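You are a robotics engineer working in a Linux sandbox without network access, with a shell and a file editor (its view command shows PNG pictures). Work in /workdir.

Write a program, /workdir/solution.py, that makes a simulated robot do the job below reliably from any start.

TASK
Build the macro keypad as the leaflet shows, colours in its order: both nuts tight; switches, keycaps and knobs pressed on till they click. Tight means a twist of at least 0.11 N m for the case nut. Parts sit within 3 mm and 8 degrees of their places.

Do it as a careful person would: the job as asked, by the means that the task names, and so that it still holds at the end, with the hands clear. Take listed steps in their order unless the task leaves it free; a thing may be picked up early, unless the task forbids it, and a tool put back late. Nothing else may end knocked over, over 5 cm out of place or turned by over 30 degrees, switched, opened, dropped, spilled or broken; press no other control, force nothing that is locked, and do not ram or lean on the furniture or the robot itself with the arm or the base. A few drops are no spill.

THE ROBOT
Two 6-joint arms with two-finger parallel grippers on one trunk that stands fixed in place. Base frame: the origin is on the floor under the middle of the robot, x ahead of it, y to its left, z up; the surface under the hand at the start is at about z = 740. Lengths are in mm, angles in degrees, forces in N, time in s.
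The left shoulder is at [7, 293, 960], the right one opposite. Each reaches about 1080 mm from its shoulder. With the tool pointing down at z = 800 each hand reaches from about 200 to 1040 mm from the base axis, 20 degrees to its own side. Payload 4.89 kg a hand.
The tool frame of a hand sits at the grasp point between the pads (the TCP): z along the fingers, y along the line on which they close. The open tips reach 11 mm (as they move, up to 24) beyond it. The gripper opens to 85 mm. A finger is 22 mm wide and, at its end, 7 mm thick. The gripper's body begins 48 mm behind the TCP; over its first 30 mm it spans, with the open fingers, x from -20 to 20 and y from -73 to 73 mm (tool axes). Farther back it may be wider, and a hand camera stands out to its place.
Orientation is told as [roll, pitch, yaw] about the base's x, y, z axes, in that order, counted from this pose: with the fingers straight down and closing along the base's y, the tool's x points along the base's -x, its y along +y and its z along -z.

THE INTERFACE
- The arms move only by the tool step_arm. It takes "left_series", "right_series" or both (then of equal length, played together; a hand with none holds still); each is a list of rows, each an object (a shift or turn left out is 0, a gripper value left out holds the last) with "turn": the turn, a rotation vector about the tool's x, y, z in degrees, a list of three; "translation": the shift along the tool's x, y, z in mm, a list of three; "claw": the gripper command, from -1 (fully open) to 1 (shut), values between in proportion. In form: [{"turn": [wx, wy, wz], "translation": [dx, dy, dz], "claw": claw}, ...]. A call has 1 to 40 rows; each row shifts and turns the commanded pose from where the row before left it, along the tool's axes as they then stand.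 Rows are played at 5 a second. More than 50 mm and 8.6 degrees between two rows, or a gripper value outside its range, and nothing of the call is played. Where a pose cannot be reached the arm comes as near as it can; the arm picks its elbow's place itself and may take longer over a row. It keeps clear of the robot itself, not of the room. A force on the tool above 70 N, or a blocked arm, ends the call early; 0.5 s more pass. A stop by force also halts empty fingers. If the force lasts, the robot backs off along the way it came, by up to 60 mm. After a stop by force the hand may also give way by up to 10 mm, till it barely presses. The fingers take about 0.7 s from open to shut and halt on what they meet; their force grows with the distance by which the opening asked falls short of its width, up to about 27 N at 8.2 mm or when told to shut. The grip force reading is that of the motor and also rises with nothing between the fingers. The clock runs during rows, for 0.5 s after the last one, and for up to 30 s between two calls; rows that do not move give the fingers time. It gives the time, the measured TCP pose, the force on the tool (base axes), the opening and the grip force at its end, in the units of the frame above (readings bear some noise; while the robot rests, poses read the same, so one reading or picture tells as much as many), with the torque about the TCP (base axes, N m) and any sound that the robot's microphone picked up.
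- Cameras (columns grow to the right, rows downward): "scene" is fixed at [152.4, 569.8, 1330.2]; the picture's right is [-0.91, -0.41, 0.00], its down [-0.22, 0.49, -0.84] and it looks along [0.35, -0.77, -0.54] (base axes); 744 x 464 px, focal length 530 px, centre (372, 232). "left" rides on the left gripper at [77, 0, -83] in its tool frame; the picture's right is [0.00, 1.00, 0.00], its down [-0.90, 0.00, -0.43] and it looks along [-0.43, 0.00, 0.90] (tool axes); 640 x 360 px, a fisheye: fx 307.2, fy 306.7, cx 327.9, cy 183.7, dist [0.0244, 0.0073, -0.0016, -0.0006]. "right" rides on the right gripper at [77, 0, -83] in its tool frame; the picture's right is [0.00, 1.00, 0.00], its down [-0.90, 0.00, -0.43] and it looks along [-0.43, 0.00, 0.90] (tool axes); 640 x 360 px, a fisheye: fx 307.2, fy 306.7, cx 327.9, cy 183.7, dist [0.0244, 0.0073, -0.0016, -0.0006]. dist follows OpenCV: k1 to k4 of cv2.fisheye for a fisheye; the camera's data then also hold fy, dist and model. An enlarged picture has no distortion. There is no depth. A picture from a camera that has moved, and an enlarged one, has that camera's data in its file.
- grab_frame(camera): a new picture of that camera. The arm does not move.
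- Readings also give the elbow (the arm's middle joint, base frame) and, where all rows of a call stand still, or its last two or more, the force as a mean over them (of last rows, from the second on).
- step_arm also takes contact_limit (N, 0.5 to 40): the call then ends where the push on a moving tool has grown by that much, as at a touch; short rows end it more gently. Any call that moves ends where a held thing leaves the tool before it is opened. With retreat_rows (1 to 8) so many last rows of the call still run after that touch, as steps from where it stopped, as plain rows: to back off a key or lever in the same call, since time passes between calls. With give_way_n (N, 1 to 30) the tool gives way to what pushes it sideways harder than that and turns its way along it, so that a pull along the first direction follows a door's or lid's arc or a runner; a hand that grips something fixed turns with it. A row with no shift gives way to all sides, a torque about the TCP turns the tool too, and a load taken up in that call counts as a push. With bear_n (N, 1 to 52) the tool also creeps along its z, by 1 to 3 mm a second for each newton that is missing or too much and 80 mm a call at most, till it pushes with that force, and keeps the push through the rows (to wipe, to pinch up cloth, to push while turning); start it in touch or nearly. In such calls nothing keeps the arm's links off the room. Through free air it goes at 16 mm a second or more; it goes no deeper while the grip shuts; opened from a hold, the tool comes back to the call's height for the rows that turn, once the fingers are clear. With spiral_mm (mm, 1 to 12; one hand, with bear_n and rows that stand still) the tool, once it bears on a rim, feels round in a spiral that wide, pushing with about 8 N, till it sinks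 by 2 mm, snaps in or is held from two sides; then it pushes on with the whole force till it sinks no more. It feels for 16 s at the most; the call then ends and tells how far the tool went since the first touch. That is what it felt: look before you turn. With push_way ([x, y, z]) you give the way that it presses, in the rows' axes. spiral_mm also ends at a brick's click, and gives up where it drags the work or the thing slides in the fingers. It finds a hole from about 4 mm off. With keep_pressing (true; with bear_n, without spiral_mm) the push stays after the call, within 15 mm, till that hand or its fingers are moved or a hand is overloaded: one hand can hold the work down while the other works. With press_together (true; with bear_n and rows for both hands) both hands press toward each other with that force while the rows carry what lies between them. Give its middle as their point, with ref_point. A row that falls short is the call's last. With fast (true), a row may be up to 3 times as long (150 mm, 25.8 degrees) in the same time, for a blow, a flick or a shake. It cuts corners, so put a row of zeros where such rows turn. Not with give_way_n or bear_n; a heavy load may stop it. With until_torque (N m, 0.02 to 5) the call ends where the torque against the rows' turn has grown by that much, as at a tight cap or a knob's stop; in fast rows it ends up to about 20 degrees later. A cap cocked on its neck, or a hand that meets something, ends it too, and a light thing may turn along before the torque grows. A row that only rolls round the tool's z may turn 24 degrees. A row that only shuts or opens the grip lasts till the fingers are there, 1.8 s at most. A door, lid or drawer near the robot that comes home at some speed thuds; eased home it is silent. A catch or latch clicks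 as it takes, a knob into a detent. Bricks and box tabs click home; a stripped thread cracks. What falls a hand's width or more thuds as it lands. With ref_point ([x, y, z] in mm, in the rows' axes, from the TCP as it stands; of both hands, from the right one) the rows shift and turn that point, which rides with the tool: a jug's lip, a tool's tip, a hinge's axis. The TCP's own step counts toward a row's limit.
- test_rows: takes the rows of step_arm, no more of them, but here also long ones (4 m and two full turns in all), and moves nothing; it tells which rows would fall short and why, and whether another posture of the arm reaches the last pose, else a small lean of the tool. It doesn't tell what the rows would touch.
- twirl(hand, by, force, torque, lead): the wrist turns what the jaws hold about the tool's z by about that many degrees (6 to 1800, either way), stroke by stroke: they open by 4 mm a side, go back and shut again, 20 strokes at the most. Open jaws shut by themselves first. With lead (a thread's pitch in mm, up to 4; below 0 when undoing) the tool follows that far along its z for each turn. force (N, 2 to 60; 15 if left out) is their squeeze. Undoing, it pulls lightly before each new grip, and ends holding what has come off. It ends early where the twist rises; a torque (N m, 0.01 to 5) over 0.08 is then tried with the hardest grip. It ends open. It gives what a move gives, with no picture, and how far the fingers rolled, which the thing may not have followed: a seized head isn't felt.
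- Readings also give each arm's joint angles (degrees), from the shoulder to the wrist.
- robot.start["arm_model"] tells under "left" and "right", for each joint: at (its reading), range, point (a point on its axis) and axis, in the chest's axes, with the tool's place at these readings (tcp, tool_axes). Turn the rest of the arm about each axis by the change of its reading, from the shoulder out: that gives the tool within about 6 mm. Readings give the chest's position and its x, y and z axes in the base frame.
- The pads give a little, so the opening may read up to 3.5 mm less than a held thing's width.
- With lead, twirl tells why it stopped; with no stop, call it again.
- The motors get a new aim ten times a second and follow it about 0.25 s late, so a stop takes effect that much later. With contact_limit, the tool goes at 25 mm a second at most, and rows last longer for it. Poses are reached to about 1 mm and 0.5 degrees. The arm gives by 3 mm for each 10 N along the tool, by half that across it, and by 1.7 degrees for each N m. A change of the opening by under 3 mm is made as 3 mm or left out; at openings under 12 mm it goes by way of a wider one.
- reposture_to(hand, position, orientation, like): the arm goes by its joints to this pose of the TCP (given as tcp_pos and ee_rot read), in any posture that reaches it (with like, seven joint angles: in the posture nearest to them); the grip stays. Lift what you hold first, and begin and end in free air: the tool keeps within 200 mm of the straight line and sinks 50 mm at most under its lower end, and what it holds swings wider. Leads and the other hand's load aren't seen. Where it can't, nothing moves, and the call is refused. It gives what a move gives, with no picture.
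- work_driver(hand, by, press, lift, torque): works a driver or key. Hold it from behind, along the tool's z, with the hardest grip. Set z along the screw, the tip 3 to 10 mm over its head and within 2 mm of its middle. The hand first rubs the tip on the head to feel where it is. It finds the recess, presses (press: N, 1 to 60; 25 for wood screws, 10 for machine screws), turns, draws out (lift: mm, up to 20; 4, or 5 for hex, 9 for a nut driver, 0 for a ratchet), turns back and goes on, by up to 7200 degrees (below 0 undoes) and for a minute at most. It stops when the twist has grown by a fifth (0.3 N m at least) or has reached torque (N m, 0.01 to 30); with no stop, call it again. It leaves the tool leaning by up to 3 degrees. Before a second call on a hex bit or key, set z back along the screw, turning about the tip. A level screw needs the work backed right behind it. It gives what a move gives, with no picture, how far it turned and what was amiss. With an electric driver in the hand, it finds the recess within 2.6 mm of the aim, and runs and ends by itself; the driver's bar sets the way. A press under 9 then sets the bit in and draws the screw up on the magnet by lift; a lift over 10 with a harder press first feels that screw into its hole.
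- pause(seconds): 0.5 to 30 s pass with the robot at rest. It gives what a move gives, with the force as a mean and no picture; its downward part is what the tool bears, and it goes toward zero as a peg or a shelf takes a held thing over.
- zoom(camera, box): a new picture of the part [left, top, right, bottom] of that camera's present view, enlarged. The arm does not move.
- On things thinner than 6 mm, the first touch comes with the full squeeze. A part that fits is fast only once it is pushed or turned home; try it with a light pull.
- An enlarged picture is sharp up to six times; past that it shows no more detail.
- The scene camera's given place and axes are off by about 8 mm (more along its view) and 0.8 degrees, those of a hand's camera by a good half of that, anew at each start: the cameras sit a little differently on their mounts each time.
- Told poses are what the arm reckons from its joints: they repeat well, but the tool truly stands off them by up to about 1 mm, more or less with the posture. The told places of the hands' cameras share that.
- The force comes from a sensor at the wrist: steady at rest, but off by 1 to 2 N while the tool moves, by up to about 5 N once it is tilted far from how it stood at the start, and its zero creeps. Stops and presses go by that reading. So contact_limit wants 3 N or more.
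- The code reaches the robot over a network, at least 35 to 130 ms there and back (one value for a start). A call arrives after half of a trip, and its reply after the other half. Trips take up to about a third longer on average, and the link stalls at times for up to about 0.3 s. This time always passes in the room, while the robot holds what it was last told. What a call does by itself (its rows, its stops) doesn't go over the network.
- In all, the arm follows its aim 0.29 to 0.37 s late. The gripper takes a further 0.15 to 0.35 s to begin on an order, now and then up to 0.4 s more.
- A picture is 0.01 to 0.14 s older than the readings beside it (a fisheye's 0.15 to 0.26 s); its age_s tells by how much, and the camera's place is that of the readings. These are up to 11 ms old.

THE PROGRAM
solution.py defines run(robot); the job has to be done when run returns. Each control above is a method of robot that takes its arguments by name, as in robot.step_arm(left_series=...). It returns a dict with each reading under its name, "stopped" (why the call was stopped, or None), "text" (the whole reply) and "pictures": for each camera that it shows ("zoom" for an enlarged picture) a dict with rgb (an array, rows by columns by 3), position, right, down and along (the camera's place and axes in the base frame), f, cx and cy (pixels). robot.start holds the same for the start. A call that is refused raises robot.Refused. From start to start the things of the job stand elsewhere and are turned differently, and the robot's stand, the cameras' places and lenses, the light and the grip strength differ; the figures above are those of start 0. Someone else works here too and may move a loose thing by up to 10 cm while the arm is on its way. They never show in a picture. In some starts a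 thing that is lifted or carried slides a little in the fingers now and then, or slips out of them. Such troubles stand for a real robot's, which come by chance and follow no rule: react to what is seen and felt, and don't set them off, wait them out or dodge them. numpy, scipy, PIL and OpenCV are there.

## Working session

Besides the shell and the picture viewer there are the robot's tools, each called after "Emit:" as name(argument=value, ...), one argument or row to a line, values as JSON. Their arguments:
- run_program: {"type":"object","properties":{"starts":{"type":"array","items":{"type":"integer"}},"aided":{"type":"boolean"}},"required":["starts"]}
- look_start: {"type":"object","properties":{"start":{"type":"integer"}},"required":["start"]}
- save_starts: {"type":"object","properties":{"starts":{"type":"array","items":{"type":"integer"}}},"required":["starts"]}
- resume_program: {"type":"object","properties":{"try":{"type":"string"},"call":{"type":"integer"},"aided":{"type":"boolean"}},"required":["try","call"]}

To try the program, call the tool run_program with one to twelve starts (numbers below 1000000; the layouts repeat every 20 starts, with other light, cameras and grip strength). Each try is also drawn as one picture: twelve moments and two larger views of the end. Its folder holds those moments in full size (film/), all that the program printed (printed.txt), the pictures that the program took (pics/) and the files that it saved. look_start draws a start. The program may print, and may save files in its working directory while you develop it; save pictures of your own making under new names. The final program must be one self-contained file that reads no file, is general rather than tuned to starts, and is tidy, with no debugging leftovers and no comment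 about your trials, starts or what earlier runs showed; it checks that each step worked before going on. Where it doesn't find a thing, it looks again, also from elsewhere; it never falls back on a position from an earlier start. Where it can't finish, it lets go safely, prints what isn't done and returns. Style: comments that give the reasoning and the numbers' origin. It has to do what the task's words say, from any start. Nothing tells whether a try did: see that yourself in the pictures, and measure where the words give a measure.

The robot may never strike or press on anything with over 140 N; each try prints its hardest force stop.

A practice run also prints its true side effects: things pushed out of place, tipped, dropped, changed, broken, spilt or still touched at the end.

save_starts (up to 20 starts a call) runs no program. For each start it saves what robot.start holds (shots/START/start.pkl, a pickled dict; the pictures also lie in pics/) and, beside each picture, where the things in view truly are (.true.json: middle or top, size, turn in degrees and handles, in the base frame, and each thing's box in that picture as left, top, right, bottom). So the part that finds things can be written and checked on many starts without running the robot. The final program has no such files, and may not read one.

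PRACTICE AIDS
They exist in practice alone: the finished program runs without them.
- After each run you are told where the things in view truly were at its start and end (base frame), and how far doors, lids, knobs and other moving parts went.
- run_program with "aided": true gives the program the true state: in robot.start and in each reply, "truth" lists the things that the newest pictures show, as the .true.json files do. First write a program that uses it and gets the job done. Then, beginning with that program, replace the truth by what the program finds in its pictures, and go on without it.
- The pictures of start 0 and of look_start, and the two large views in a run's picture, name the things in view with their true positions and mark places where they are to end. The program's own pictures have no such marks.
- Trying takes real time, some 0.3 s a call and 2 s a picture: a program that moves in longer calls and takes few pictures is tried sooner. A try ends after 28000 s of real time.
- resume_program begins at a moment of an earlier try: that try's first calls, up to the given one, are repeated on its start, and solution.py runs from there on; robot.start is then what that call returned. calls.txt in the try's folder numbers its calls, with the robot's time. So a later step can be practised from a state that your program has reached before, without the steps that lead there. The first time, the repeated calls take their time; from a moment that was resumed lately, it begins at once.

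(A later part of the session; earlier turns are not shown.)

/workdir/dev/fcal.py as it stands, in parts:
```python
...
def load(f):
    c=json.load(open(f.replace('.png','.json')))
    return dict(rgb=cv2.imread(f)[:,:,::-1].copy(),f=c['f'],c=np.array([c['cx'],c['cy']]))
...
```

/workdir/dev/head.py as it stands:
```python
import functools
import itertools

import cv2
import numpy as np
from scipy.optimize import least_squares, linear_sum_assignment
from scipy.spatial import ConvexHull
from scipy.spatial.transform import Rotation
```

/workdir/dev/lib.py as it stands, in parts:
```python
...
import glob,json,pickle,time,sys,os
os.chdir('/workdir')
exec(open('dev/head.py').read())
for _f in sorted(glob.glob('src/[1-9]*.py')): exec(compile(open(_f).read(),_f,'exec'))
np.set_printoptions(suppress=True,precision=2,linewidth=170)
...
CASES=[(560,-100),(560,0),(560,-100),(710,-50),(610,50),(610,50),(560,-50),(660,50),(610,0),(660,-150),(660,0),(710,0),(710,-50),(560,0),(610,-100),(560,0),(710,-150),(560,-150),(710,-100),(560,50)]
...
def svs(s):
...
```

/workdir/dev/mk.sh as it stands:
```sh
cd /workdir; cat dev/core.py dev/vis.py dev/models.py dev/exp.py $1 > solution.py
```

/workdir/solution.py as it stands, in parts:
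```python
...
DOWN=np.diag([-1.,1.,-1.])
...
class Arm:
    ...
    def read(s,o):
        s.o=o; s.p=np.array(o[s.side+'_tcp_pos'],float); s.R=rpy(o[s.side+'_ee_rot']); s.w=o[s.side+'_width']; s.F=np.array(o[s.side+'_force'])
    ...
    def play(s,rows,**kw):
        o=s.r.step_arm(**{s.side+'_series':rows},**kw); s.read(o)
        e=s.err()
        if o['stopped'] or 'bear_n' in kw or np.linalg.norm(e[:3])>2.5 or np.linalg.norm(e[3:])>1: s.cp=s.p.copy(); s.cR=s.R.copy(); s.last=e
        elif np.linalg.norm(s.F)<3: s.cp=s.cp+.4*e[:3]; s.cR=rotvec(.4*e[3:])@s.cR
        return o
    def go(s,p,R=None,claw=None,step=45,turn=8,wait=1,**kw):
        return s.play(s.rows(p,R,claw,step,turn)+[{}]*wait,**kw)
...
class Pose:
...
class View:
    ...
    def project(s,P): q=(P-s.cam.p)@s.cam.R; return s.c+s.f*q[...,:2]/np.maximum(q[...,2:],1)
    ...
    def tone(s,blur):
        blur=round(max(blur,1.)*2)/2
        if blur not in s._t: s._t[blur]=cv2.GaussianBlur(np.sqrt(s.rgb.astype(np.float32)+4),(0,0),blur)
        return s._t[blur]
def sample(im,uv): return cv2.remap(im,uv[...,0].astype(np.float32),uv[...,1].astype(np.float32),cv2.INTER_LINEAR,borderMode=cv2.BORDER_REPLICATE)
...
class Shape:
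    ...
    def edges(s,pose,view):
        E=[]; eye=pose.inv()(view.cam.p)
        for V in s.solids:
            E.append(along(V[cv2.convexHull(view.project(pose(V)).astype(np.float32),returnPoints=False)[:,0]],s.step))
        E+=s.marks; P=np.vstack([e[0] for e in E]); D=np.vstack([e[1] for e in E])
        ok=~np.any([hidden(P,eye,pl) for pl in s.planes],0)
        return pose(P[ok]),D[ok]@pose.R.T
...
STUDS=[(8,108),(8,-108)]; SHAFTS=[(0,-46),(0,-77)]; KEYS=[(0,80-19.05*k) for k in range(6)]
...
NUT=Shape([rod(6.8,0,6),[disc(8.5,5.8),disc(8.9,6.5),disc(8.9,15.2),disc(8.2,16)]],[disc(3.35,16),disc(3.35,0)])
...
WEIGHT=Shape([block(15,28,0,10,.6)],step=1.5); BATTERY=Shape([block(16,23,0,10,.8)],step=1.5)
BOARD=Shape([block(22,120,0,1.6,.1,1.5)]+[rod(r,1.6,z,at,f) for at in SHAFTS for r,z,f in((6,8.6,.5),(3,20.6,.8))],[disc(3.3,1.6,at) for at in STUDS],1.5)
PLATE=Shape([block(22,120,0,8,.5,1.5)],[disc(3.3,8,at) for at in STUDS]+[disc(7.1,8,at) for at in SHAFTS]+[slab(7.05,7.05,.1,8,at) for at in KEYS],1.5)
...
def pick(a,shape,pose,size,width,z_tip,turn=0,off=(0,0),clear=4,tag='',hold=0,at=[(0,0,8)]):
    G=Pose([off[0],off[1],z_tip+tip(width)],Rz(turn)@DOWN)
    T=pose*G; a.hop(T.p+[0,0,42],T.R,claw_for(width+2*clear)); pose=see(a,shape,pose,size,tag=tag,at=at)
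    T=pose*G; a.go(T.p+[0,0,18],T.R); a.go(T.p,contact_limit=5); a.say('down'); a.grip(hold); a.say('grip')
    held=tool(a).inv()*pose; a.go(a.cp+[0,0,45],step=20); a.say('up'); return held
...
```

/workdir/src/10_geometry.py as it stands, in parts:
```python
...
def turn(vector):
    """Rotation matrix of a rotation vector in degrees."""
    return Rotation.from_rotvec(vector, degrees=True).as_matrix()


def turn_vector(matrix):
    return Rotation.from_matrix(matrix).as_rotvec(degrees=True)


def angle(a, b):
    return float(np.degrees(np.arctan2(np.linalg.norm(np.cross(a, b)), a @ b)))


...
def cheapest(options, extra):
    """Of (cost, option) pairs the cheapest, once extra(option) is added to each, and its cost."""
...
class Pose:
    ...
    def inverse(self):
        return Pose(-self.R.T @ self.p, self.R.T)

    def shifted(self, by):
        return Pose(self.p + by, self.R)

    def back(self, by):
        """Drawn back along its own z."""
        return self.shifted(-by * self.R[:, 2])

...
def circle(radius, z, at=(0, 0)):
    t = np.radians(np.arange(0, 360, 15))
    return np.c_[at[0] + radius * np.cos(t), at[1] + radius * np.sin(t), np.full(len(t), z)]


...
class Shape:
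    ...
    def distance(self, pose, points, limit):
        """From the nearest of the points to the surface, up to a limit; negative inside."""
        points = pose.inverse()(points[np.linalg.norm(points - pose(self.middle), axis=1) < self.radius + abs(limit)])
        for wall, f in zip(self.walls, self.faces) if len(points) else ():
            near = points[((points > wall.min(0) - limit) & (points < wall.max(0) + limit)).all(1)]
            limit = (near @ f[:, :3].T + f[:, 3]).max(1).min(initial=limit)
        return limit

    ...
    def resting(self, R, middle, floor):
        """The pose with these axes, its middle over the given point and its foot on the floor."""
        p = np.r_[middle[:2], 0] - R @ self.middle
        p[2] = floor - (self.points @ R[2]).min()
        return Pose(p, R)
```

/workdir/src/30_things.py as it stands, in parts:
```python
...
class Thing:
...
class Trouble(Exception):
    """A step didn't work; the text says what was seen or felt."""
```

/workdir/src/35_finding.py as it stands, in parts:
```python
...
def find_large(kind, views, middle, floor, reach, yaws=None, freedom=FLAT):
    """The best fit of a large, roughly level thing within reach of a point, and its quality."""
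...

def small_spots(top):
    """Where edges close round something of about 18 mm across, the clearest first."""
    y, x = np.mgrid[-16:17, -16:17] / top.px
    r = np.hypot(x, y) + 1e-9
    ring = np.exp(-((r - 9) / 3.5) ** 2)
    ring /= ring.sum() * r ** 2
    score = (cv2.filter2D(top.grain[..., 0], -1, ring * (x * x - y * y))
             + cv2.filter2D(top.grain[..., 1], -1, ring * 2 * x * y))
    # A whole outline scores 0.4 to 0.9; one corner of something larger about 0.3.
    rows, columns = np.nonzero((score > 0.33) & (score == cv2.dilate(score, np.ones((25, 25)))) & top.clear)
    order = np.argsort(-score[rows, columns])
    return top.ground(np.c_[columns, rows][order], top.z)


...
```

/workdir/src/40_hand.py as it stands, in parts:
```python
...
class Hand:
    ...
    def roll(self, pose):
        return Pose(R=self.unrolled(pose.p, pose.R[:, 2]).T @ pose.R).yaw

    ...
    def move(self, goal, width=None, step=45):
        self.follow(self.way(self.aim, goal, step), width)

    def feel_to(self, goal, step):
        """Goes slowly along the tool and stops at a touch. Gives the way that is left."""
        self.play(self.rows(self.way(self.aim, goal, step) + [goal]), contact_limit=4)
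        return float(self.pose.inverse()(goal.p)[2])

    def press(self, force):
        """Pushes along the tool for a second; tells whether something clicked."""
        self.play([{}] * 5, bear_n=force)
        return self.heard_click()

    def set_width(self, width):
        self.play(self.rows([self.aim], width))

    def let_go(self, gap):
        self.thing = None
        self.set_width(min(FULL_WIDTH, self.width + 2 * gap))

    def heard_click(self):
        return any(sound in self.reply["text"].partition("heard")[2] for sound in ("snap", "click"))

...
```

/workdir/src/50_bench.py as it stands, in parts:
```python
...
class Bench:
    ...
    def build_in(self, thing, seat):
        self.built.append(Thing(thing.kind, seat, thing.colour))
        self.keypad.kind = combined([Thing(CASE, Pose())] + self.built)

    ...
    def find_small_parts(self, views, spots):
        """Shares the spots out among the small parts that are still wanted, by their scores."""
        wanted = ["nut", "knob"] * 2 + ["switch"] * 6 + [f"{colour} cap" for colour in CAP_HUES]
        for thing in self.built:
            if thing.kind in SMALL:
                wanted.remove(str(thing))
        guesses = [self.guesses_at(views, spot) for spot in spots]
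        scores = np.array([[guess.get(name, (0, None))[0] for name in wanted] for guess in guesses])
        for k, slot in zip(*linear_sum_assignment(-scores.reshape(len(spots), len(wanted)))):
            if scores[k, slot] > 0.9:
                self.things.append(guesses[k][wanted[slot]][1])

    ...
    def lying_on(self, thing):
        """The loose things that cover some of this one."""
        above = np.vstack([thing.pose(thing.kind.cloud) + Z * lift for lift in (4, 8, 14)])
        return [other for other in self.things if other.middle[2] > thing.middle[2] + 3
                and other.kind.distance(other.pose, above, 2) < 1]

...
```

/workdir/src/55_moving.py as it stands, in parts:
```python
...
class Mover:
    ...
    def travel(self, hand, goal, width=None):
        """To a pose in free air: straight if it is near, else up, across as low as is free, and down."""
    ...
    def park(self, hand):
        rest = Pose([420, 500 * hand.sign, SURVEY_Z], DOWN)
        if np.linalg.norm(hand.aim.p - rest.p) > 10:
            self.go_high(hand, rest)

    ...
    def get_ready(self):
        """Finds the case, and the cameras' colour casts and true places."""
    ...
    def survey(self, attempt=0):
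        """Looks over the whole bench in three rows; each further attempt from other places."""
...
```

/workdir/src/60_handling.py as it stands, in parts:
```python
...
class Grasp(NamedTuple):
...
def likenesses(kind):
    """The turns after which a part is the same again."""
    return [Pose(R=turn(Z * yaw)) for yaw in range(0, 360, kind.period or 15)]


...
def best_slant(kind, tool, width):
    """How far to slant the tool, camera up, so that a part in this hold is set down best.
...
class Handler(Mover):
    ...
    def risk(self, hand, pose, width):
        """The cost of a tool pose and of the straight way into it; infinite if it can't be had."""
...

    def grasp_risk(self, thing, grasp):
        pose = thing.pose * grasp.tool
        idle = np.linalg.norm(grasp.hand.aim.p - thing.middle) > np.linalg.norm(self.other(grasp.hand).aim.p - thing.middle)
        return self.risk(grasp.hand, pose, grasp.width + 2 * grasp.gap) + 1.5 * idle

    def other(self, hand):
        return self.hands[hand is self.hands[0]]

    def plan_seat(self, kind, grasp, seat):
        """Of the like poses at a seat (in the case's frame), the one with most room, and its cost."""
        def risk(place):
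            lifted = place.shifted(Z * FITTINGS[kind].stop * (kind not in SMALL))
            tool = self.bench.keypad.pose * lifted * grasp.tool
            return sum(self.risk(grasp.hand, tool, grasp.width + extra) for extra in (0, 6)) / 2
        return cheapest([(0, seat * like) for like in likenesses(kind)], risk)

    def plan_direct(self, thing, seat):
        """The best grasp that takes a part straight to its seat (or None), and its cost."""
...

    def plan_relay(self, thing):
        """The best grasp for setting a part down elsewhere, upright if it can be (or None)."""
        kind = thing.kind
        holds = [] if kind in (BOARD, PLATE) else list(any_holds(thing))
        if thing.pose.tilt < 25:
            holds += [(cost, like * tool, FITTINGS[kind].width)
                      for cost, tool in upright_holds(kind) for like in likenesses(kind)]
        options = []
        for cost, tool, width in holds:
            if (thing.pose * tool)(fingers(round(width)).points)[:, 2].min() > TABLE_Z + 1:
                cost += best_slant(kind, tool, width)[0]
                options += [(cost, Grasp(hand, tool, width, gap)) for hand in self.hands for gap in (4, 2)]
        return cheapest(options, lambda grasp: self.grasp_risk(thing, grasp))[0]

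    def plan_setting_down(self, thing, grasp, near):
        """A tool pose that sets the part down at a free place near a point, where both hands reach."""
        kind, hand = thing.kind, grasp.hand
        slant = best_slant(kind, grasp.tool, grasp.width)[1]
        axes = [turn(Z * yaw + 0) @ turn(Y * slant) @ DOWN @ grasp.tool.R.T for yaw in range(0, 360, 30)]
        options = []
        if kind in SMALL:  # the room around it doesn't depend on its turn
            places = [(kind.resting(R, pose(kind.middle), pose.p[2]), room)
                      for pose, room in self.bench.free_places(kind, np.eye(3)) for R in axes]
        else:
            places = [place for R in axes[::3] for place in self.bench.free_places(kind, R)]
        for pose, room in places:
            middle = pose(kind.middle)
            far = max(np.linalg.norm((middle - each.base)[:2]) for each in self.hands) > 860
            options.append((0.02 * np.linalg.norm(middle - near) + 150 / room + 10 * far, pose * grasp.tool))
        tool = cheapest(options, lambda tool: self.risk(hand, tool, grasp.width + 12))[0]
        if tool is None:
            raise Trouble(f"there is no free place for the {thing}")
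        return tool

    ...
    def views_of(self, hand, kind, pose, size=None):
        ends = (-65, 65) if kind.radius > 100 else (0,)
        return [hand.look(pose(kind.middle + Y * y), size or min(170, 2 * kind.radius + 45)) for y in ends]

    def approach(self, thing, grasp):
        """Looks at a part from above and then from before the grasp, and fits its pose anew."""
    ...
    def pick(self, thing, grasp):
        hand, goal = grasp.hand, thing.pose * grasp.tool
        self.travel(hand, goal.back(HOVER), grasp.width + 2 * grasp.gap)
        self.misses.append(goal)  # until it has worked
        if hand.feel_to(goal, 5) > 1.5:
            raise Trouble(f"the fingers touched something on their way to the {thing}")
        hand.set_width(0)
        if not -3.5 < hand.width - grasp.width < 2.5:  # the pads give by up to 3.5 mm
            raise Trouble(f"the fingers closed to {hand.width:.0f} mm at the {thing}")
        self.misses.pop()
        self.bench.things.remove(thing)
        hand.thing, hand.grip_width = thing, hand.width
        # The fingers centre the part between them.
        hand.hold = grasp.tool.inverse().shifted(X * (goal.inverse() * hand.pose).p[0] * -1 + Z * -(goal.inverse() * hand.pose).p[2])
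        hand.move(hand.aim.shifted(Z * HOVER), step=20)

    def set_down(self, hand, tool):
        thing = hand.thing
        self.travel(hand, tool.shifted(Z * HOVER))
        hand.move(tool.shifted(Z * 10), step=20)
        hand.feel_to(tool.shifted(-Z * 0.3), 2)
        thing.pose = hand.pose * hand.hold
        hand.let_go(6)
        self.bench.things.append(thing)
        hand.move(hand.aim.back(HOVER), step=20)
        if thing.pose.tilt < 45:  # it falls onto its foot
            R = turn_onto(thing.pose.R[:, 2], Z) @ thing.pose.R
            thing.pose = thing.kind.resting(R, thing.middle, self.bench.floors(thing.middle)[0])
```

View /tmp/m.png

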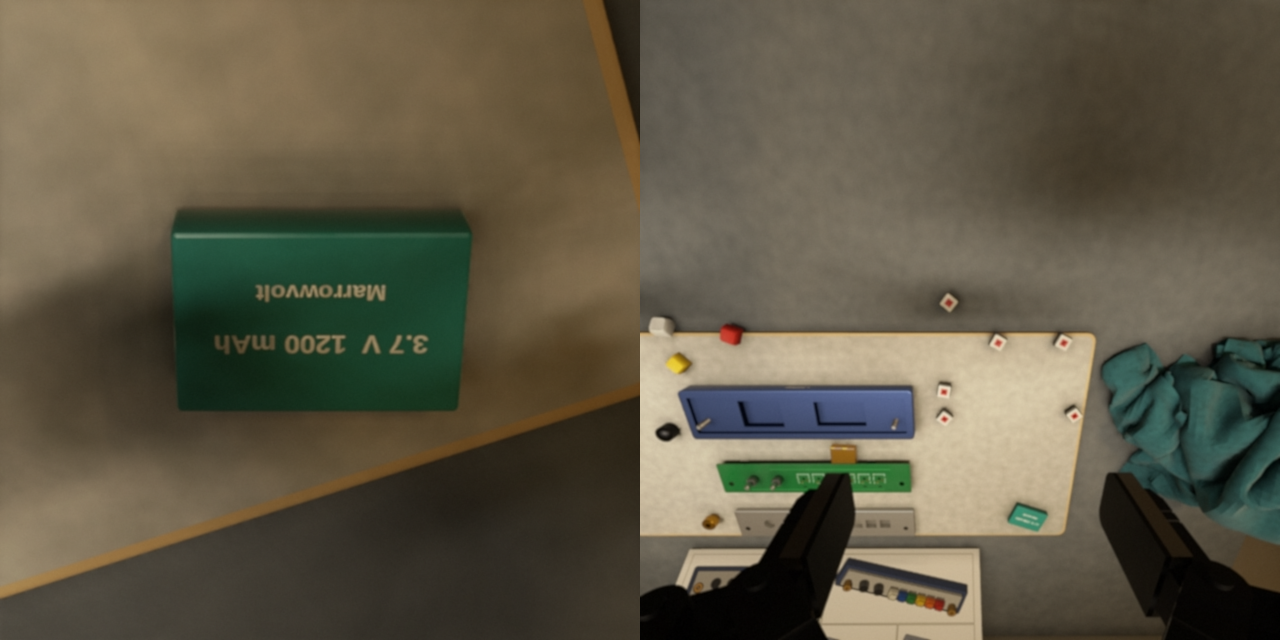

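```bash
cd /workdir; cat > dev/sub.py <<'E'
def sub(p,a,b):
    p='/workdir/src/'+[f for f in __import__('os').listdir('/workdir/src') if f.startswith(p)][0] if p[0].isdigit() else p
    s=open(p).read(); assert s.count(a)==1,(p,a,s.count(a)); open(p,'w').write(s.replace(a,b))
def between(p,a,b,new):
    p='/workdir/src/'+[f for f in __import__('os').listdir('/workdir/src') if f.startswith(p)][0] if p[0].isdigit() else p
    s=open(p).read(); assert s.count(a)==1,(p,a,s.count(a)); i=s.index(a); j=s.index(b,i+1) if b else len(s); open(p,'w').write(s[:i]+new+s[j:])
E
python - <<'E'
exec(open('dev/sub.py').read())
sub('dev/head.py','import itertools\n','import itertools\nfrom typing import NamedTuple\n')
between('60','        # The fingers centre','        hand.move(hand.aim.shifted(Z * HOVER)','''        off = goal.inverse()(hand.pose.p) * [1, 0, 1]  # along y the fingers have centred the part
        hand.hold = grasp.tool.inverse().shifted(-off)
''')
sub('60','turn(Z * yaw + 0)','turn(Z * yaw)')
between('60','    def grasp_risk','    def plan_seat','''    def grasp_risk(self, thing, grasp):
        """With a little more for a long way or turn, so that the hand at work is kept."""
        hand, pose = grasp.hand, thing.pose * grasp.tool
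        effort = 0.005 * (np.linalg.norm(hand.aim.p - pose.p) + abs(hand.roll(pose) - hand.roll(hand.aim)))
        return self.risk(hand, pose, grasp.width + 2 * grasp.gap) + effort

''')
sub('60','''    def plan_relay(''','''    def plan_look(self, thing):
        """A grasp of the air over a part, from before which it can be looked at."""
        options = [(0.1 * lift, Grasp(hand, thing.pose.inverse() * Pose(thing.middle + Z * lift, turn(Z * yaw) @ DOWN), 20))
                   for hand in self.hands for yaw in range(0, 360, 45) for lift in (0, 30, 60)]
        grasp = cheapest(options, lambda grasp: self.grasp_risk(thing, grasp))[0]
        if grasp is None:
            raise Trouble(f"the {thing} is out of reach")
        return grasp

    def plan_relay(''')
sub('60','''    def set_down(self''','''    def relay(self, thing):
        """Moves a part that was just looked at to a free place, or else the part next to it."""
        grasp = self.plan_relay(thing)
        if grasp is None:
            outline = thing.pose(thing.kind.cloud)
            gaps = [(other.kind.distance(other.pose, outline, 25), other) for other in self.bench.things if other is not thing]
            neighbour = cheapest([pair for pair in gaps if pair[0] < 25],
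                                 lambda other: 0 if self.plan_relay(other) else np.inf)[0]
            if neighbour is None:
                raise Trouble(f"there is no room to take the {thing}")
            return self.move_aside(neighbour)
        tool = self.plan_setting_down(thing, grasp, thing.middle)
        self.pick(thing, grasp)
        self.set_down(grasp.hand, tool)

    def move_aside(self, thing):
        self.approach(thing, self.plan_relay(thing) or self.plan_look(thing))
        if self.plan_relay(thing) is None:
            raise Trouble(f"the {thing} is in the way, and there is no room to take it")
        self.relay(thing)

    def set_down(self''')
sub('35','''def small_spots(''','''def fit_large(kind, pose, views, floors):
    """A large part's pose from close views, lying flat or propped up, and the fit's quality."""
    reaches = (3, 2, 1.2, 0.7, 0.5)
    if kind is BOARD:
        flat = [find_large(kind, views, pose.p, pose.p[2], 15, freedom=FREE)[0]]
        fits = [refine(kind, start, views, FREE, (5,) + reaches) for start in flat + [pose]]
    else:
        flat = [find_large(kind, views, pose(kind.middle), floor, 15)[0] for floor in floors]
        fits = [refine(kind, start, views, FLAT, reaches) for start in flat]
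        level = max(fits, key=lambda fit: fit[1])[0]
        for tilt in [0 * X] + [14 * X, -14 * X, 14 * Y, -14 * Y] * (kind.radius < 100):
            start = kind.resting(level.R @ turn(tilt), level(kind.middle), min(floors))
            pose, quality = refine(kind, start, views, FREE, reaches)
            fits.append((pose, quality - 0.12))  # more freedom always fits better
    pose, quality = max(fits, key=lambda fit: fit[1])
    if kind is BATTERY:  # as in the leaflet, the longer line of its label belongs on the far side
        line = box(np.arange(2, 8, 0.3), np.r_[-17:-11.5:0.3, 12:17.3:0.3], [10])
        ink = [sum(sample(view.tone(1), view.project(pose(line * [side, 1, 1]))[:, None])[..., 0].std() for view in views)
               for side in (1, -1)]
        pose = pose * Pose(R=turn(Z * 180 * (ink[1] > ink[0])))
    return pose, quality


def small_spots(''')
E
cat > src/70_job.py <<'E'
# ---------------------------------------------------------------------------------------------
# The job.
# ---------------------------------------------------------------------------------------------

ATTEMPTS = 6  # for each part
NUT_TORQUE = 0.16  # N m: half as much again as the 0.11 asked for, for the sensor's error
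CLICK_FORCE = 25  # N
# A part that sticks on its rim is tried again at these shifts, about as large as its play.
SEARCH = [(0, 0)] + [turn(Z * way)[:2, 0] * r for r in (0.9, 1.8) for way in range(0, 360, 60)]


def steps(colours):
    """The leaflet's steps: each part's name, and its seat in the case's frame."""
    return ([(name, (*at, POCKET_Z)) for name, at in POCKETS.items()]
            + [("board", (0, 0, BOARD_Z)), ("plate", (0, 0, PLATE_Z))]
            + [("nut", (*at, PLATE_TOP)) for at in STUDS]
            + [("switch", (*at, PLATE_Z)) for at in KEYS]
            + [(f"{colour} cap", (*at, PLATE_Z + 14.5)) for colour, at in zip(colours, KEYS)]
            + [("knob", (*at, PLATE_Z + 9.3)) for at in SHAFTS])


class Builder(Handler):
    def build(self):
        self.get_ready()
        self.survey()
        for name, place in steps(CAP_HUES)[len(self.bench.built):]:
            for attempt in range(1, ATTEMPTS + 1):
                try:
                    self.put_in(self.take(name, Pose(place)), Pose(place))
                    break
                except Trouble as trouble:
                    print(f"{name}, attempt {attempt}: {trouble}")
                    if attempt == ATTEMPTS:
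                        raise
                    self.empty_hands()
                    self.survey(attempt)

    def take(self, name, seat):
        """Picks up a part in a hold fit for its seat; first uncovers it or sets it right if need be."""
        bench = self.bench
        for _ in range(6):
            found = [thing for thing in bench.things if str(thing) == name]
            if not found:
                board = [thing for thing in bench.things if thing.kind is BOARD and thing.pose.p[2] > MAT_Z + 4]
                if not board:
                    raise Trouble(f"no {name} is to be seen")
                self.move_aside(board[0])  # it lies on something, which may be this part
                self.survey()
                continue
            thing, (grasp, _) = min(((thing, self.plan_direct(thing, seat)) for thing in found), key=lambda pair: pair[1][1])
            if bench.lying_on(thing):
                self.move_aside(bench.lying_on(thing)[0])
                continue
            self.approach(thing, grasp or self.plan_look(thing))
            grasp = self.plan_direct(thing, seat)[0]
            if grasp:
                self.pick(thing, grasp)
                return grasp
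            if not bench.lying_on(thing):
                self.relay(thing)
        raise Trouble(f"the {name} couldn't be brought into a good hold")

    def find_keypad(self, views):
        """Case and mat are loose, so the keypad is measured anew for each part."""
        keypad = self.bench.keypad
        pose, quality = refine(keypad.kind, keypad.pose, views, FLAT, (3, 2, 1.2, 0.7, 0.5))
        if quality < 0.2:
            raise Trouble("the keypad isn't where it was")
        keypad.pose = pose

    def check_hold(self, hand):
        """Measures how the part sits in the fingers now."""
        kind, expected = hand.thing.kind, hand.pose * hand.hold
        views = self.views_of(hand, kind, expected)
        for view in views:
            view.blockers.pop()  # the part itself
        # One view hardly shows the depth of a small part, so it is only trusted for a small slide.
        small = kind in SMALL
        freedom = (0.7, 0.5, 0.5, 1, 3, 1) if small else (3, 1, 3, 3, 5, 3)
        pose, quality = refine(kind, expected, views, freedom, (3, 2, 1.2, 0.7, 0.5), hand.pose.R)
        shift = pose(kind.middle) - expected(kind.middle)
        tilt = angle(pose.R[:, 2], expected.R[:, 2])
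        if quality < 0.2 or np.linalg.norm(shift) > (1.5 if small else 6) or tilt > (5 if small else 8):
            raise Trouble(f"the {hand.thing} has slid in the fingers")
        hand.hold = hand.pose.inverse() * (expected.shifted(shift) if small else pose)

    def put_in(self, grasp, seat):
        bench, hand, thing = self.bench, grasp.hand, grasp.hand.thing
        kind, fitting = thing.kind, FITTINGS[thing.kind]
        seat = self.plan_seat(kind, grasp, seat)[0]
        if seat is None:
            raise Trouble(f"there is no room to bring the {thing} to its seat")

        def tool(height, shift=(0, 0)):
            return bench.keypad.pose * seat.shifted([*shift, height]) * hand.hold.inverse()

        hover = tool(fitting.rim + 35)
        if kind not in SMALL:  # a large part would hide the case; it waits on the side away from the camera
            hover = hover.shifted(bench.keypad.pose.R[:, 0] * (60 if hover.R[0, 0] < 0.5 else -60))
        self.travel(hand, hover)
        self.find_keypad(self.views_of(hand, kind, bench.keypad.pose * seat, 150))
        self.check_hold(hand)
        if kind not in SMALL:
            hand.move(tool(fitting.rim + 35))
        for shift in SEARCH:
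            hand.move(tool(fitting.rim + 4, shift), step=20)
            lowest = fitting.stop - 1.5 * (kind in SMALL)
            height = lowest + hand.feel_to(tool(lowest, shift), 2)
            if height < fitting.stop + min(1.5, (fitting.rim - fitting.stop) / 2):
                break
            hand.move(hand.aim.back(fitting.rim + 4 - height))
        else:
            raise Trouble(f"the {thing} doesn't go in")
        if kind is NUT:
            fast = self.tighten(hand)
        else:
            fast = kind not in SMALL or hand.heard_click() or hand.press(CLICK_FORCE)
            hand.let_go(3.5)
        hand.move(hand.aim.back(HOVER), step=20)
        self.check_seated(hand, thing, seat, fast)

    def tighten(self, hand):
        """Screws the nut down its stud (6 turns of 1 mm); tells whether the twist rose as asked."""
        hand.thing = None
        for _ in range(5):  # a call lasts a minute at most, which is about two and a half turns
            reply = self.robot.twirl(hand=hand.side, by=1800, force=15, torque=NUT_TORQUE, lead=1)
            hand.read(reply)
            hand.aim = hand.pose
            if "rose" in (reply["stopped"] or ""):
                return True
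        return False

    def check_seated(self, hand, thing, seat, fast):
        """Looks at the part that was let go. It counts as built in only if it lies at its seat."""
        bench, kind = self.bench, thing.kind
        views = self.views_of(hand, kind, bench.keypad.pose * seat, 110 if kind.radius < 100 else None)
        if kind.radius < 100:
            for view in views:
                view.blockers.append((kind, bench.keypad.pose * seat))
            self.find_keypad(views)
            for view in views:
                view.blockers.pop()
        for view in views:
            view.blockers.append((bench.keypad.kind, bench.keypad.pose))
        expected = bench.keypad.pose * seat
        thing.pose, quality = refine(kind, expected, views, (0.5, 0.5, 3, 2, 2, 2), (3, 2, 1.2, 0.7, 0.5))
        off = np.linalg.norm(thing.middle - expected(kind.middle))
        if quality < 0.15 or off > 2 or not fast:
            raise Trouble(f"the {thing} isn't home")
        bench.build_in(thing, seat)

    def empty_hands(self):
        """Backs out of any touch, and sets down what is held."""
        for hand in self.hands:
            try:
                if hand.aim.p[2] < TRAVEL_Z - 20:
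                    hand.move(hand.aim.back(25), step=15)
                if hand.thing:
                    hand.set_width(0)
                    grasp = Grasp(hand, hand.hold.inverse(), hand.width)
                    self.set_down(hand, self.plan_setting_down(hand.thing, grasp, hand.pose.p))
            except Trouble as trouble:
                print(trouble)


def run(robot):
    builder = Builder(robot)
    try:
        builder.build()
    except Trouble as trouble:
        left = [name for name, _ in steps(CAP_HUES)[len(builder.bench.built):]]
        print(f"Stopped because {trouble}. Not built in: {', '.join(left)}.")
        builder.empty_hands()
    for hand in builder.hands:
        builder.park(hand)
E
cat > dev/hook.py <<'E'


# ======== development hook (not part of the final program) ========
import pickle, time, traceback
np.set_printoptions(suppress=True,precision=2,linewidth=200)
Pose.__repr__=lambda s:f'{s.p.round(1)} y{s.yaw:.1f} t{s.tilt:.1f}'
EV=[]; NOW=[0.,0]; LOGF=open('log.txt','w'); NV=[0]
def say(*a): print(f'{NOW[0]:6.0f} c{NOW[1]}',*a,file=LOGF,flush=True)
class Spy:
    def __init__(s,r): s.r=r; s.start=r.start; s.Refused=r.Refused
    def __getattr__(s,n):
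        def f(**k):
            o=getattr(s.r,n)(**k); NOW[0]=o.get('time_s',NOW[0]); NOW[1]+=1; s.last=o
            snd=[l for l in o['text'].split('\n') if 'heard' in l]
            if snd or (o['stopped'] and 'contact_limit' not in k) or n=='twirl': say('   !',n,o['stopped'],*snd,o.get('fingers rolled',''))
            return o
        return f
def wrap_(cls,name,after=None,before=None):
    f=getattr(cls,name)
    def g(s,*a,**k):
        b=before(s,*a,**k) if before else None
        r=f(s,*a,**k)
        if after: after(s,r,b,*a,**k)
        return r
    setattr(cls,name,g)
def _z(s,v,b,*a):
    v.id=NOW[1]; v.meta=dict(id=NOW[1],f=v.f,centre=v.centre,camera=(v.camera.p,v.camera.R),side=s.side,width=s.width,tool=(s.pose.p,s.pose.R),hand=s)
wrap_(Hand,'zoom',_z)
def pk(p): return (p.p,p.R)
def tk(t): return (t.kind.name,t.colour,pk(t.pose))
def vk(v):
    m=dict(v.meta); m['white']=m.pop('hand').white; m['blockers']=[(getattr(s,'name','fingers'),pk(p)) for s,p in v.blockers]; return m
B_=[None]
def event(tag,views,**k):
    b=B_[0].bench
    EV.append(dict(tag=tag,views=[vk(v) for v in views],built=[tk(t) for t in b.built],things=[tk(t) for t in b.things],keypad=pk(b.keypad.pose),mat=b.mat and pk(b.mat),leaflet=b.leaflet and pk(b.leaflet),**k))
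    pickle.dump(EV,open('events.pkl','wb'))
_refine=refine; _fs=fit_small; _fl=fit_large
def refine(shape,pose,views,freedom=FLAT,reaches=(2,1.2,.7,.5),axes=np.eye(3)):
    import sys; who=sys._getframe(1).f_code.co_name
    r=_refine(shape,pose,views,freedom,reaches,axes)
    if who in('find_keypad','check_hold','check_seated','final_check'):
        d=r[0](shape.middle)-pose(shape.middle)
        say('  ',who,shape.name,f'q{r[1]:.2f}','d',d@axes,'rot',turn_vector(r[0].R@pose.R.T)@axes,*([r[0]] if who=='find_keypad' else []))
        event(who,views,kind=shape.name,start=pk(pose),result=pk(r[0]),quality=r[1],freedom=freedom,reaches=reaches,axes=axes)
    return r
def fit_small(kind,views,spot,floors,closely=False):
    t=time.time(); r=_fs(kind,views,spot,floors,closely)
    if closely:
        say('   fit',kind.name,r[0],f's{r[1]:.2f}','d',r[0](kind.middle)-spot,f'{time.time()-t:.1f}s'); event('fit_small',views,kind=kind.name,spot=spot,floors=floors,result=pk(r[0]),quality=r[1])
    return r
def fit_large(kind,pose,views,floors):
    r=_fl(kind,pose,views,floors); say('   fit',kind.name,r[0],f'q{r[1]:.2f}','d',r[0].p-pose.p); event('fit_large',views,kind=kind.name,start=pk(pose),floors=floors,result=pk(r[0]),quality=r[1]); return r
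def _rb(s,views,middle): event('survey',views,middle=middle)
def _ra(s,r,b,views,middle):
    import collections
    say('survey',s.keypad.pose,dict(collections.Counter(str(t).split()[0][:3] for t in s.things)))
    im=(255*np.clip(s.map.rgb/255.,0,1)**.8).astype(np.uint8); im[np.abs(s.clutter)<1.1]=(255,0,255)
    for t in s.things+[s.keypad,Thing(MAT,s.mat),Thing(LEAFLET,s.leaflet)]:
        for u in s.map.project(t.kind.edges(t.pose,s.map)[0]): cv2.circle(im,tuple(np.round(np.clip(u,-9999,9999)).astype(int)),0,(0,255,255),-1)
        if t.kind in SMALL: cv2.putText(im,f'{str(t)[:3]}{t.pose.tilt:.0f}',tuple(int(a) for a in s.map.project(t.middle)+[12,0]),0,.5,(255,255,0))
    cv2.imwrite(f'map{NOW[1]:04d}.jpg',im[:,:,::-1])
wrap_(Bench,'read',_ra,_rb)
wrap_(Hand,'calibrate',lambda s,r,b:say('calibrate',s.side,round(r,2),(MOUNT.inverse()*s.mount).p,s.white))
wrap_(Hand,'feel_to',lambda s,r,b,goal,step:say('   feel left',round(r,1),'F',s.force,'off',s.pose.inverse()(goal.p)[:2],'stop' if s.reply['stopped'] else ''))
wrap_(Hand,'press',lambda s,r,b,f:say('   press',r,'sank',round(b-s.pose.p[2],1),'F',s.force),lambda s,f:s.pose.p[2])
wrap_(Handler,'pick',lambda s,r,b,t,g:say('   picked w',g.hand.width),lambda s,t,g:say('  pick',t,g.hand.side,t.pose*g.tool*Pose(R=DOWN),'w',round(g.width,1),'gap',g.gap,'risk',round(s.risk(g.hand,t.pose*g.tool,g.width+2*g.gap),1)))
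wrap_(Handler,'set_down',None,lambda s,h,t:say('  set down',h.thing,t*h.hold,'tool',t*Pose(R=DOWN)))
def _state(s):
    b=s.bench
    return dict(built=[tk(t) for t in b.built],keypad=pk(b.keypad.pose),hands=[(pk(h.mount),h.white) for h in s.hands])
wrap_(Builder,'take',None,lambda s,n,seat:(say('TAKE',n),pickle.dump(_state(s),open(f'state{NOW[1]:04d}.pkl','wb'))))
_ti=Trouble.__init__
def _t(s,*a): say('TROUBLE',*a); _ti(s,*a)
Trouble.__init__=_t
_bi=Builder.__init__
def _b(s,r): _bi(s,r); B_[0]=s
Builder.__init__=_b
RESUME=None
if RESUME:
    import base64; ST=pickle.loads(base64.b64decode(RESUME[1])); NOW[1]=RESUME[0]
    KINDS={k.name:k for k in (WEIGHT,BATTERY,BOARD,PLATE)+SMALL}
    def _gr(s):
        for h,(m,w) in zip(s.hands,ST['hands']): h.mount,h.white=Pose(*m),np.array(w)
        s.bench.keypad.pose=Pose(*ST['keypad'])
        for n,c,p in ST['built']: s.bench.build_in(Thing(KINDS[n],None,c),Pose(*p))
    Builder.get_ready=_gr
_run=run
def run(robot):
    t=time.time(); robot.start.setdefault('chest position',[0,0,960])
    try: _run(Spy(robot))
    finally: say('END built',len(B_[0].bench.built),'real',round(time.time()-t)); print('built',len(B_[0].bench.built),'sim',NOW[0])
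E
cat > dev/build.py <<'E'
"""build.py [final | resume RUN CALL]"""
import glob,sys,pickle,base64,os
os.chdir('/workdir')
s=(open('dev/doc.py').read() if os.path.exists('dev/doc.py') else '')+open('dev/head.py').read()+'\n\n'+'\n\n\n'.join(open(f).read().strip() for f in sorted(glob.glob('src/[1-9]*.py')))+'\n'
if sys.argv[1:2]!=['final']:
    h=open('dev/hook.py').read()
    if sys.argv[1:2]==['resume']:
        c=int(sys.argv[3]); st=pickle.load(open(f'runs/{sys.argv[2]}/state{c:04d}.pkl','rb'))
        def pl(x): return x.tolist() if hasattr(x,'tolist') else {k:pl(v) for k,v in x.items()} if isinstance(x,dict) else [pl(v) for v in x] if isinstance(x,(list,tuple)) else x
        h=h.replace('RESUME=None',f'RESUME=({c},{base64.b64encode(pickle.dumps(pl(st)))!r})')
    s+=h
open('solution.py','w').write(s); compile(s,'solution.py','exec'); print(len(s.split('\n')),'lines')
E
python dev/build.py; python -m pyflakes solution.py 2>/dev/null | head
cat > /tmp/t3.py <<'E'
exec(open('/workdir/dev/lib.py').read())
class R: start=pickle.load(open('shots/0/start.pkl','rb'))
for s in map(int,sys.argv[1:]):
    b=Builder(R); c=np.array(CASES[s],float); b.bench.read(svs(s),np.r_[c+[20,0],0]); print('==',s)
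    for name,place in steps(CAP_HUES):
        seat=Pose(place); found=[t for t in b.bench.things if str(t)==name]
        if not found: print(name,'missing'); b.bench.build_in(Thing({'weight':WEIGHT,'battery':BATTERY,'nut':NUT,'plate':PLATE}[name],None),seat); continue
        t0=time.time(); t,(g,cost)=min(((t,b.plan_direct(t,seat)) for t in found),key=lambda p:p[1][1])
        if g: print(f'{name} {g.hand.side[0]} c{cost:.1f} gap{g.gap} {time.time()-t0:.1f}s',end=' | ')
        else:
            u=(b.bench.lying_on(t) or [t])[0]; g=b.plan_relay(u); print(f'\n{name} RELAY',u,u.pose,g and (g.hand.side,u.pose*g.tool*Pose(R=DOWN),best_slant(u.kind,g.tool,g.width)),end=' ')
            if g: T=b.plan_setting_down(u,g,u.middle); print(T*g.tool.inverse(),f'{time.time()-t0:.1f}s')
        b.bench.things.remove(t); b.bench.build_in(t,seat)
    print()
E
export OMP_NUM_THREADS=1 OPENBLAS_NUM_THREADS=1; time python /tmp/t3.py 3 4
```

```text
1680 lines
== 3
weight missing
battery l c16.2 gap4 0.1s | board r c9.5 gap4 0.2s | plate r c13.7 gap4 0.2s | nut r c7.7 gap4 0.6s | nut r c8.0 gap4 0.3s | switch l c12.5 gap4 0.9s | switch l c13.0 gap4 0.7s | switch l c13.1 gap4 0.5s | switch l c13.1 gap4 0.3s | switch l c13.3 gap4 0.2s | 
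switch RELAY switch [685.2 117.3 763.3] y170.7 t140.0 ('left', [669.3 119.9 775.8] y-9.3 t28.0, (62.08000000201593, 16)) [681.5 162.5 756.9] y-180.0 t96.0 5.1s
red cap l c8.2 gap4 0.2s | orange cap r c11.0 gap4 0.2s | yellow cap r c11.3 gap4 0.2s | green cap r c11.1 gap4 0.1s | 
blue cap RELAY blue cap [ 612.4 -298.7  740.2] y3.7 t0.0 ('right', [ 601.2 -299.4  767.5] y3.7 t35.0, (2.2400000068960653, -28)) [ 582.9 -257.8  741.3] y0.0 t7.0 3.2s

white cap RELAY white cap [ 611.6 -175.3  749.2] y-104.1 t90.0 ('right', [ 604.5 -179.7  772.5] y-14.1 t14.0, (60.4, 0)) [ 568.5 -191.8  750.8] y-104.0 t90.0 6.7s
knob r c7.6 gap4 0.6s | knob r c7.7 gap4 0.3s | 
== 4
weight l c14.5 gap4 0.1s | battery l c16.4 gap4 0.0s | board l c8.3 gap4 0.1s | plate l c12.5 gap4 0.2s | nut l c6.8 gap4 0.4s | 
nut RELAY nut [ 769.8 -294.9  749.1] y-94.0 t90.0 ('right', [ 768.7 -311.2  768.1] y86.0 t7.0, (5.72000000225261, 64)) [ 665.1 -189.3  750.4] y150.0 t19.0 3.5s
switch l c12.4 gap4 0.8s | switch l c13.2 gap4 0.6s | switch l c13.3 gap4 0.5s | switch l c13.3 gap4 0.3s | switch l c13.4 gap4 0.2s | 
switch RELAY switch [495.6 210.  749.4] y-91.4 t100.0 ('left', [495.1 189.7 769.1] y88.6 t21.0, (4.92000000174015, 64)) [484.5 246.7 741.7] y-180.0 t15.0 5.4s
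red cap r c8.7 gap4 0.2s | orange cap l c11.2 gap4 0.2s | yellow cap r c11.4 gap4 0.2s | 
green cap RELAY green cap [ 509.7 -148.1  740.2] y12.2 t0.0 ('right', [ 498.7 -150.4  767.5] y12.2 t35.0, (2.240000002045834, -28)) [ 467.1 -173.3  741.3] y0.0 t7.0 5.5s
blue cap l c10.8 gap4 0.2s | white cap r c11.0 gap4 0.1s | knob l c6.9 gap4 0.8s | knob r c8.0 gap4 0.3s | 
real	1m19.892s
user	1m19.061s
sys	0m0.:00s
```

Emit:
run_program(
  starts=[3],
)

```text
start 3: the program crashed; ended at 121 s after 72 calls; force stops 0; side effects: none; picture: runs/019_start3/film.png
truly, at the start (base frame, mm): brass weight middle [785.0, -10.0, 753.0], turned 176.0 degrees; battery pack middle [870.0, 227.0, 753.0], turned -111.0 degrees; circuit board middle [801.0, -47.0, 769.0], turned -90.0 degrees; switch plate middle [879.0, -47.0, 752.0], turned -90.0 degrees; case nut middle [874.0, -201.0, 756.0], turned -33.0 degrees; case nut middle [880.0, -363.0, 756.0], turned -99.0 degrees; keypad switch middle [711.0, 267.0, 757.0], turned 130.0 degrees; keypad switch middle [681.0, 117.0, 757.0], turned -10.0 degrees; keypad switch middle [715.0, 117.0, 757.0], turned 141.0 degrees; keypad switch middle [625.0, 244.0, 757.0], turned -26.0 degrees; keypad switch middle [585.0, 124.0, 749.0], turned 51.0 degrees; keypad switch middle [625.0, 175.0, 757.0], turned 151.0 degrees; red blank keycap middle [619.0, -109.0, 754.0], turned -23.0 degrees; orange blank keycap middle [466.0, -267.0, 746.0], turned -131.0 degrees; yellow blank keycap middle [651.0, -175.0, 754.0], turned 130.0 degrees; green blank keycap middle [625.0, -343.0, 754.0], turned -127.0 degrees
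truly, at the end (base frame, mm): brass weight middle [785.0, -10.0, 753.0], turned 176.0 degrees; battery pack middle [870.0, 227.0, 753.0], turned -111.0 degrees; circuit board middle [554.0, -48.0, 751.0], turned -90.0 degrees; switch plate middle [879.0, -47.0, 752.0], turned -90.0 degrees; case nut middle [874.0, -201.0, 756.0], turned -33.0 degrees; case nut middle [880.0, -363.0, 756.0], turned -99.0 degrees; keypad switch middle [711.0, 267.0, 757.0], turned 130.0 degrees; keypad switch middle [681.0, 117.0, 757.0], turned -10.0 degrees; keypad switch middle [715.0, 117.0, 757.0], turned 141.0 degrees; keypad switch middle [625.0, 244.0, 757.0], turned -26.0 degrees; keypad switch middle [585.0, 124.0, 749.0], turned 51.0 degrees; keypad switch middle [625.0, 175.0, 757.0], turned 151.0 degrees; red blank keycap middle [619.0, -109.0, 754.0], turned -23.0 degrees; orange blank keycap middle [466.0, -267.0, 746.0], turned -131.0 degrees; yellow blank keycap middle [651.0, -175.0, 754.0], turned 130.0 degrees; green blank keycap middle [625.0, -343.0, 754.0], turned -127.0 degrees
built 0 sim 121.3
Traceback (most recent call last):
  File "solution.py", line 1678, in run
    try: _run(Spy(robot))
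         ~~~~^^^^^^^^^^^^
  File "solution.py", line 1581, in run
    builder.build()
    ~~~~~~~~~~~~~^^
  File "solution.py", line 1441, in build
    self.put_in(self.take(name, Pose(place)), Pose(place))
                ~~~~~~~~~^^^^^^^^^^^^^^^^^^^
  File "solution.py", line 1609, in g
    r=f(s,*a,**k)
  File "solution.py", line 1466, in take
    self.approach(thing, grasp or self.plan_look(thing))
    ~~~~~~~~~~~~~^^^^^^^^^^^^^^^^^^^^^^^^^^^^^^^^^^^^^^^
  File "solution.py", line 1346, in approach
    self.measure(thing, views)
    ~~~~~~~~~~~~^^^^^^^^^^^^^^
  File "solution.py", line 1354, in measure
    pose, quality = fit_large(kind, thing.pose, views, self.bench.floors(thing.middle))
                    ~~~~~~~~~^^^^^^^^^^^^^^^^^^^^^^^^^^^^^^^^^^^^^^^^^^^^^^^^^^^^^^^^^^
  File "solution.py", line 1640, in fit_large
    r=_fl(kind,pose,views,floors); say('   fit',kind.name,r[0],f'q{r[1]:.2f}','d',r[0].p-pose.p); event('fit_large',views,kind=kind.name,start=pk(pose),floors=floors,result=pk(r[0]),quality=r[1]); return r
  File "solution.py", line 536, in fit_large
    for tilt in [0 * X] + [14 * X, -14 * X, 14 * Y, -14 * Y] * (kind.radius < 100):
                          ~~~~~~~~~~~~~~~~~~~~~~~~~~~~~~~~~~~^~~~~~~~~~~~~~~~~~~~~
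TypeError: can't multiply sequence by non-int of type 'numpy.bool'
```

```bash
cd /workdir; python - <<'E'
exec(open('dev/sub.py').read())
sub('35','for tilt in [0 * X] + [14 * X, -14 * X, 14 * Y, -14 * Y] * (kind.radius < 100):','for tilt in [0 * X] if kind is PLATE else [0 * X, 14 * X, -14 * X, 14 * Y, -14 * Y]:')
E
cat runs/019_start3/log.txt; ls runs/019_start3; wc -l src/*
```

```text
     9 c9 calibrate left 0.87 [-6.34 -0.17 -7.88] [1.11 1.03 0.87]
    14 c14 calibrate right 0.93 [ 0.38  3.81 -6.78] [1.12 1.02 0.86]
    26 c32 survey [707.2 -46.7 748.2] y0.2 t0.0 {'boa': 1, 'pla': 1, 'bat': 1, 'kno': 2, 'nut': 2, 'ora': 1, 'yel': 1, 'swi': 6, 'gre': 1, 'red': 1, 'blu': 1, 'whi': 1}
    26 c32 TAKE weight
    58 c39    fit board [800.8 -46.5 758.1] y0.1 t0.6 q0.70 d [0.41 0.27 0.4 ]
    58 c39   pick board right [801.2 -92.5 793.6] y0.1 t0.6 w 6 gap 4 risk 4.3
    64 c41    feel left -0.0 F [-0.2  0.6 -0.9] off [ 0.   -0.23] 
    68 c43    picked w 5.5
    68 c43   set down board [553.3 -47.8 740.2] y0.0 t0.0 tool [553.4 -93.8 775.7] y0.0 t0.0
    74 c46    feel left 0.5 F [-0.1  0.7  0.6] off [ 0.85 -0.18] stop
    91 c67 survey [707.3 -46.6 748.2] y0.0 t0.0 {'boa': 1, 'pla': 1, 'bat': 1, 'wei': 1, 'kno': 2, 'nut': 2, 'ora': 1, 'yel': 1, 'swi': 6, 'gre': 1, 'red': 1, 'blu': 1, 'whi': 1}
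   121 c72 END built 0 real 170
calls.txt
events.pkl
film
film.png
log.txt
map0032.jpg
map0067.jpg
pics
printed.txt
solution.py
state0032.pkl
  186 src/10_geometry.py
  185 src/20_vision.py
   86 src/30_things.py
  161 src/35_finding.py
  260 src/40_hand.py
  151 src/50_bench.py
  108 src/55_moving.py
  264 src/60_handling.py
  175 src/70_job.py
 1576 total
```

View /workdir/runs/019_start3/map0032.jpg

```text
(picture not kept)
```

```bash
cd /workdir; cat runs/019_start3/calls.txt | awk '{printf "%s:%s:%s ", $1,$2,substr($4,1,1)}'; python dev/build.py resume 019_start3 32
```

```text
1:1.3:s 2:1.4:z 3:3.0:s 4:3.1:z 5:6.0:s 6:6.9:s 7:7.0:z 8:9.2:s 9:9.3:z 10:11.3:s 11:12.2:s 12:12.3:z 13:13.9:s 14:14.0:z 15:16.0:s 16:16.1:z 17:16.2:z 18:17.9:s 19:18.0:z 20:18.1:z 21:20.1:s 22:20.2:z 23:20.3:z 24:22.2:s 25:22.3:z 26:22.4:z 27:24.0:s 28:24.1:z 29:24.2:z 30:26.0:s 31:26.1:z 32:26.2:z 33:52.5:s 34:55.6:s 35:55.7:z 36:55.8:z 37:58.0:s 38:58.1:z 39:58.2:z 40:61.5:s 41:64.5:s 42:65.9:s 43:67.5:s 44:70.4:s 45:71.8:s 46:74.2:s 47:75.5:s 48:77.0:s 49:79.8:s 50:79.9:z 51:80.0:z 52:81.7:s 53:83.5:s 54:83.6:z 55:83.7:z 56:85.4:s 57:85.5:z 58:85.6:z 59:87.6:s 60:87.7:z 61:87.8:z 62:89.3:s 63:89.4:z 64:89.5:z 65:91.1:s 66:91.2:z 67:91.3:z 68:116.5:s 69:119.8:s 70:119.9:z 71:121.3:s 72:121.4:z 1680 lines
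```

```bash
cd /workdir; python dev/build.py
```

```text
1680 lines
```

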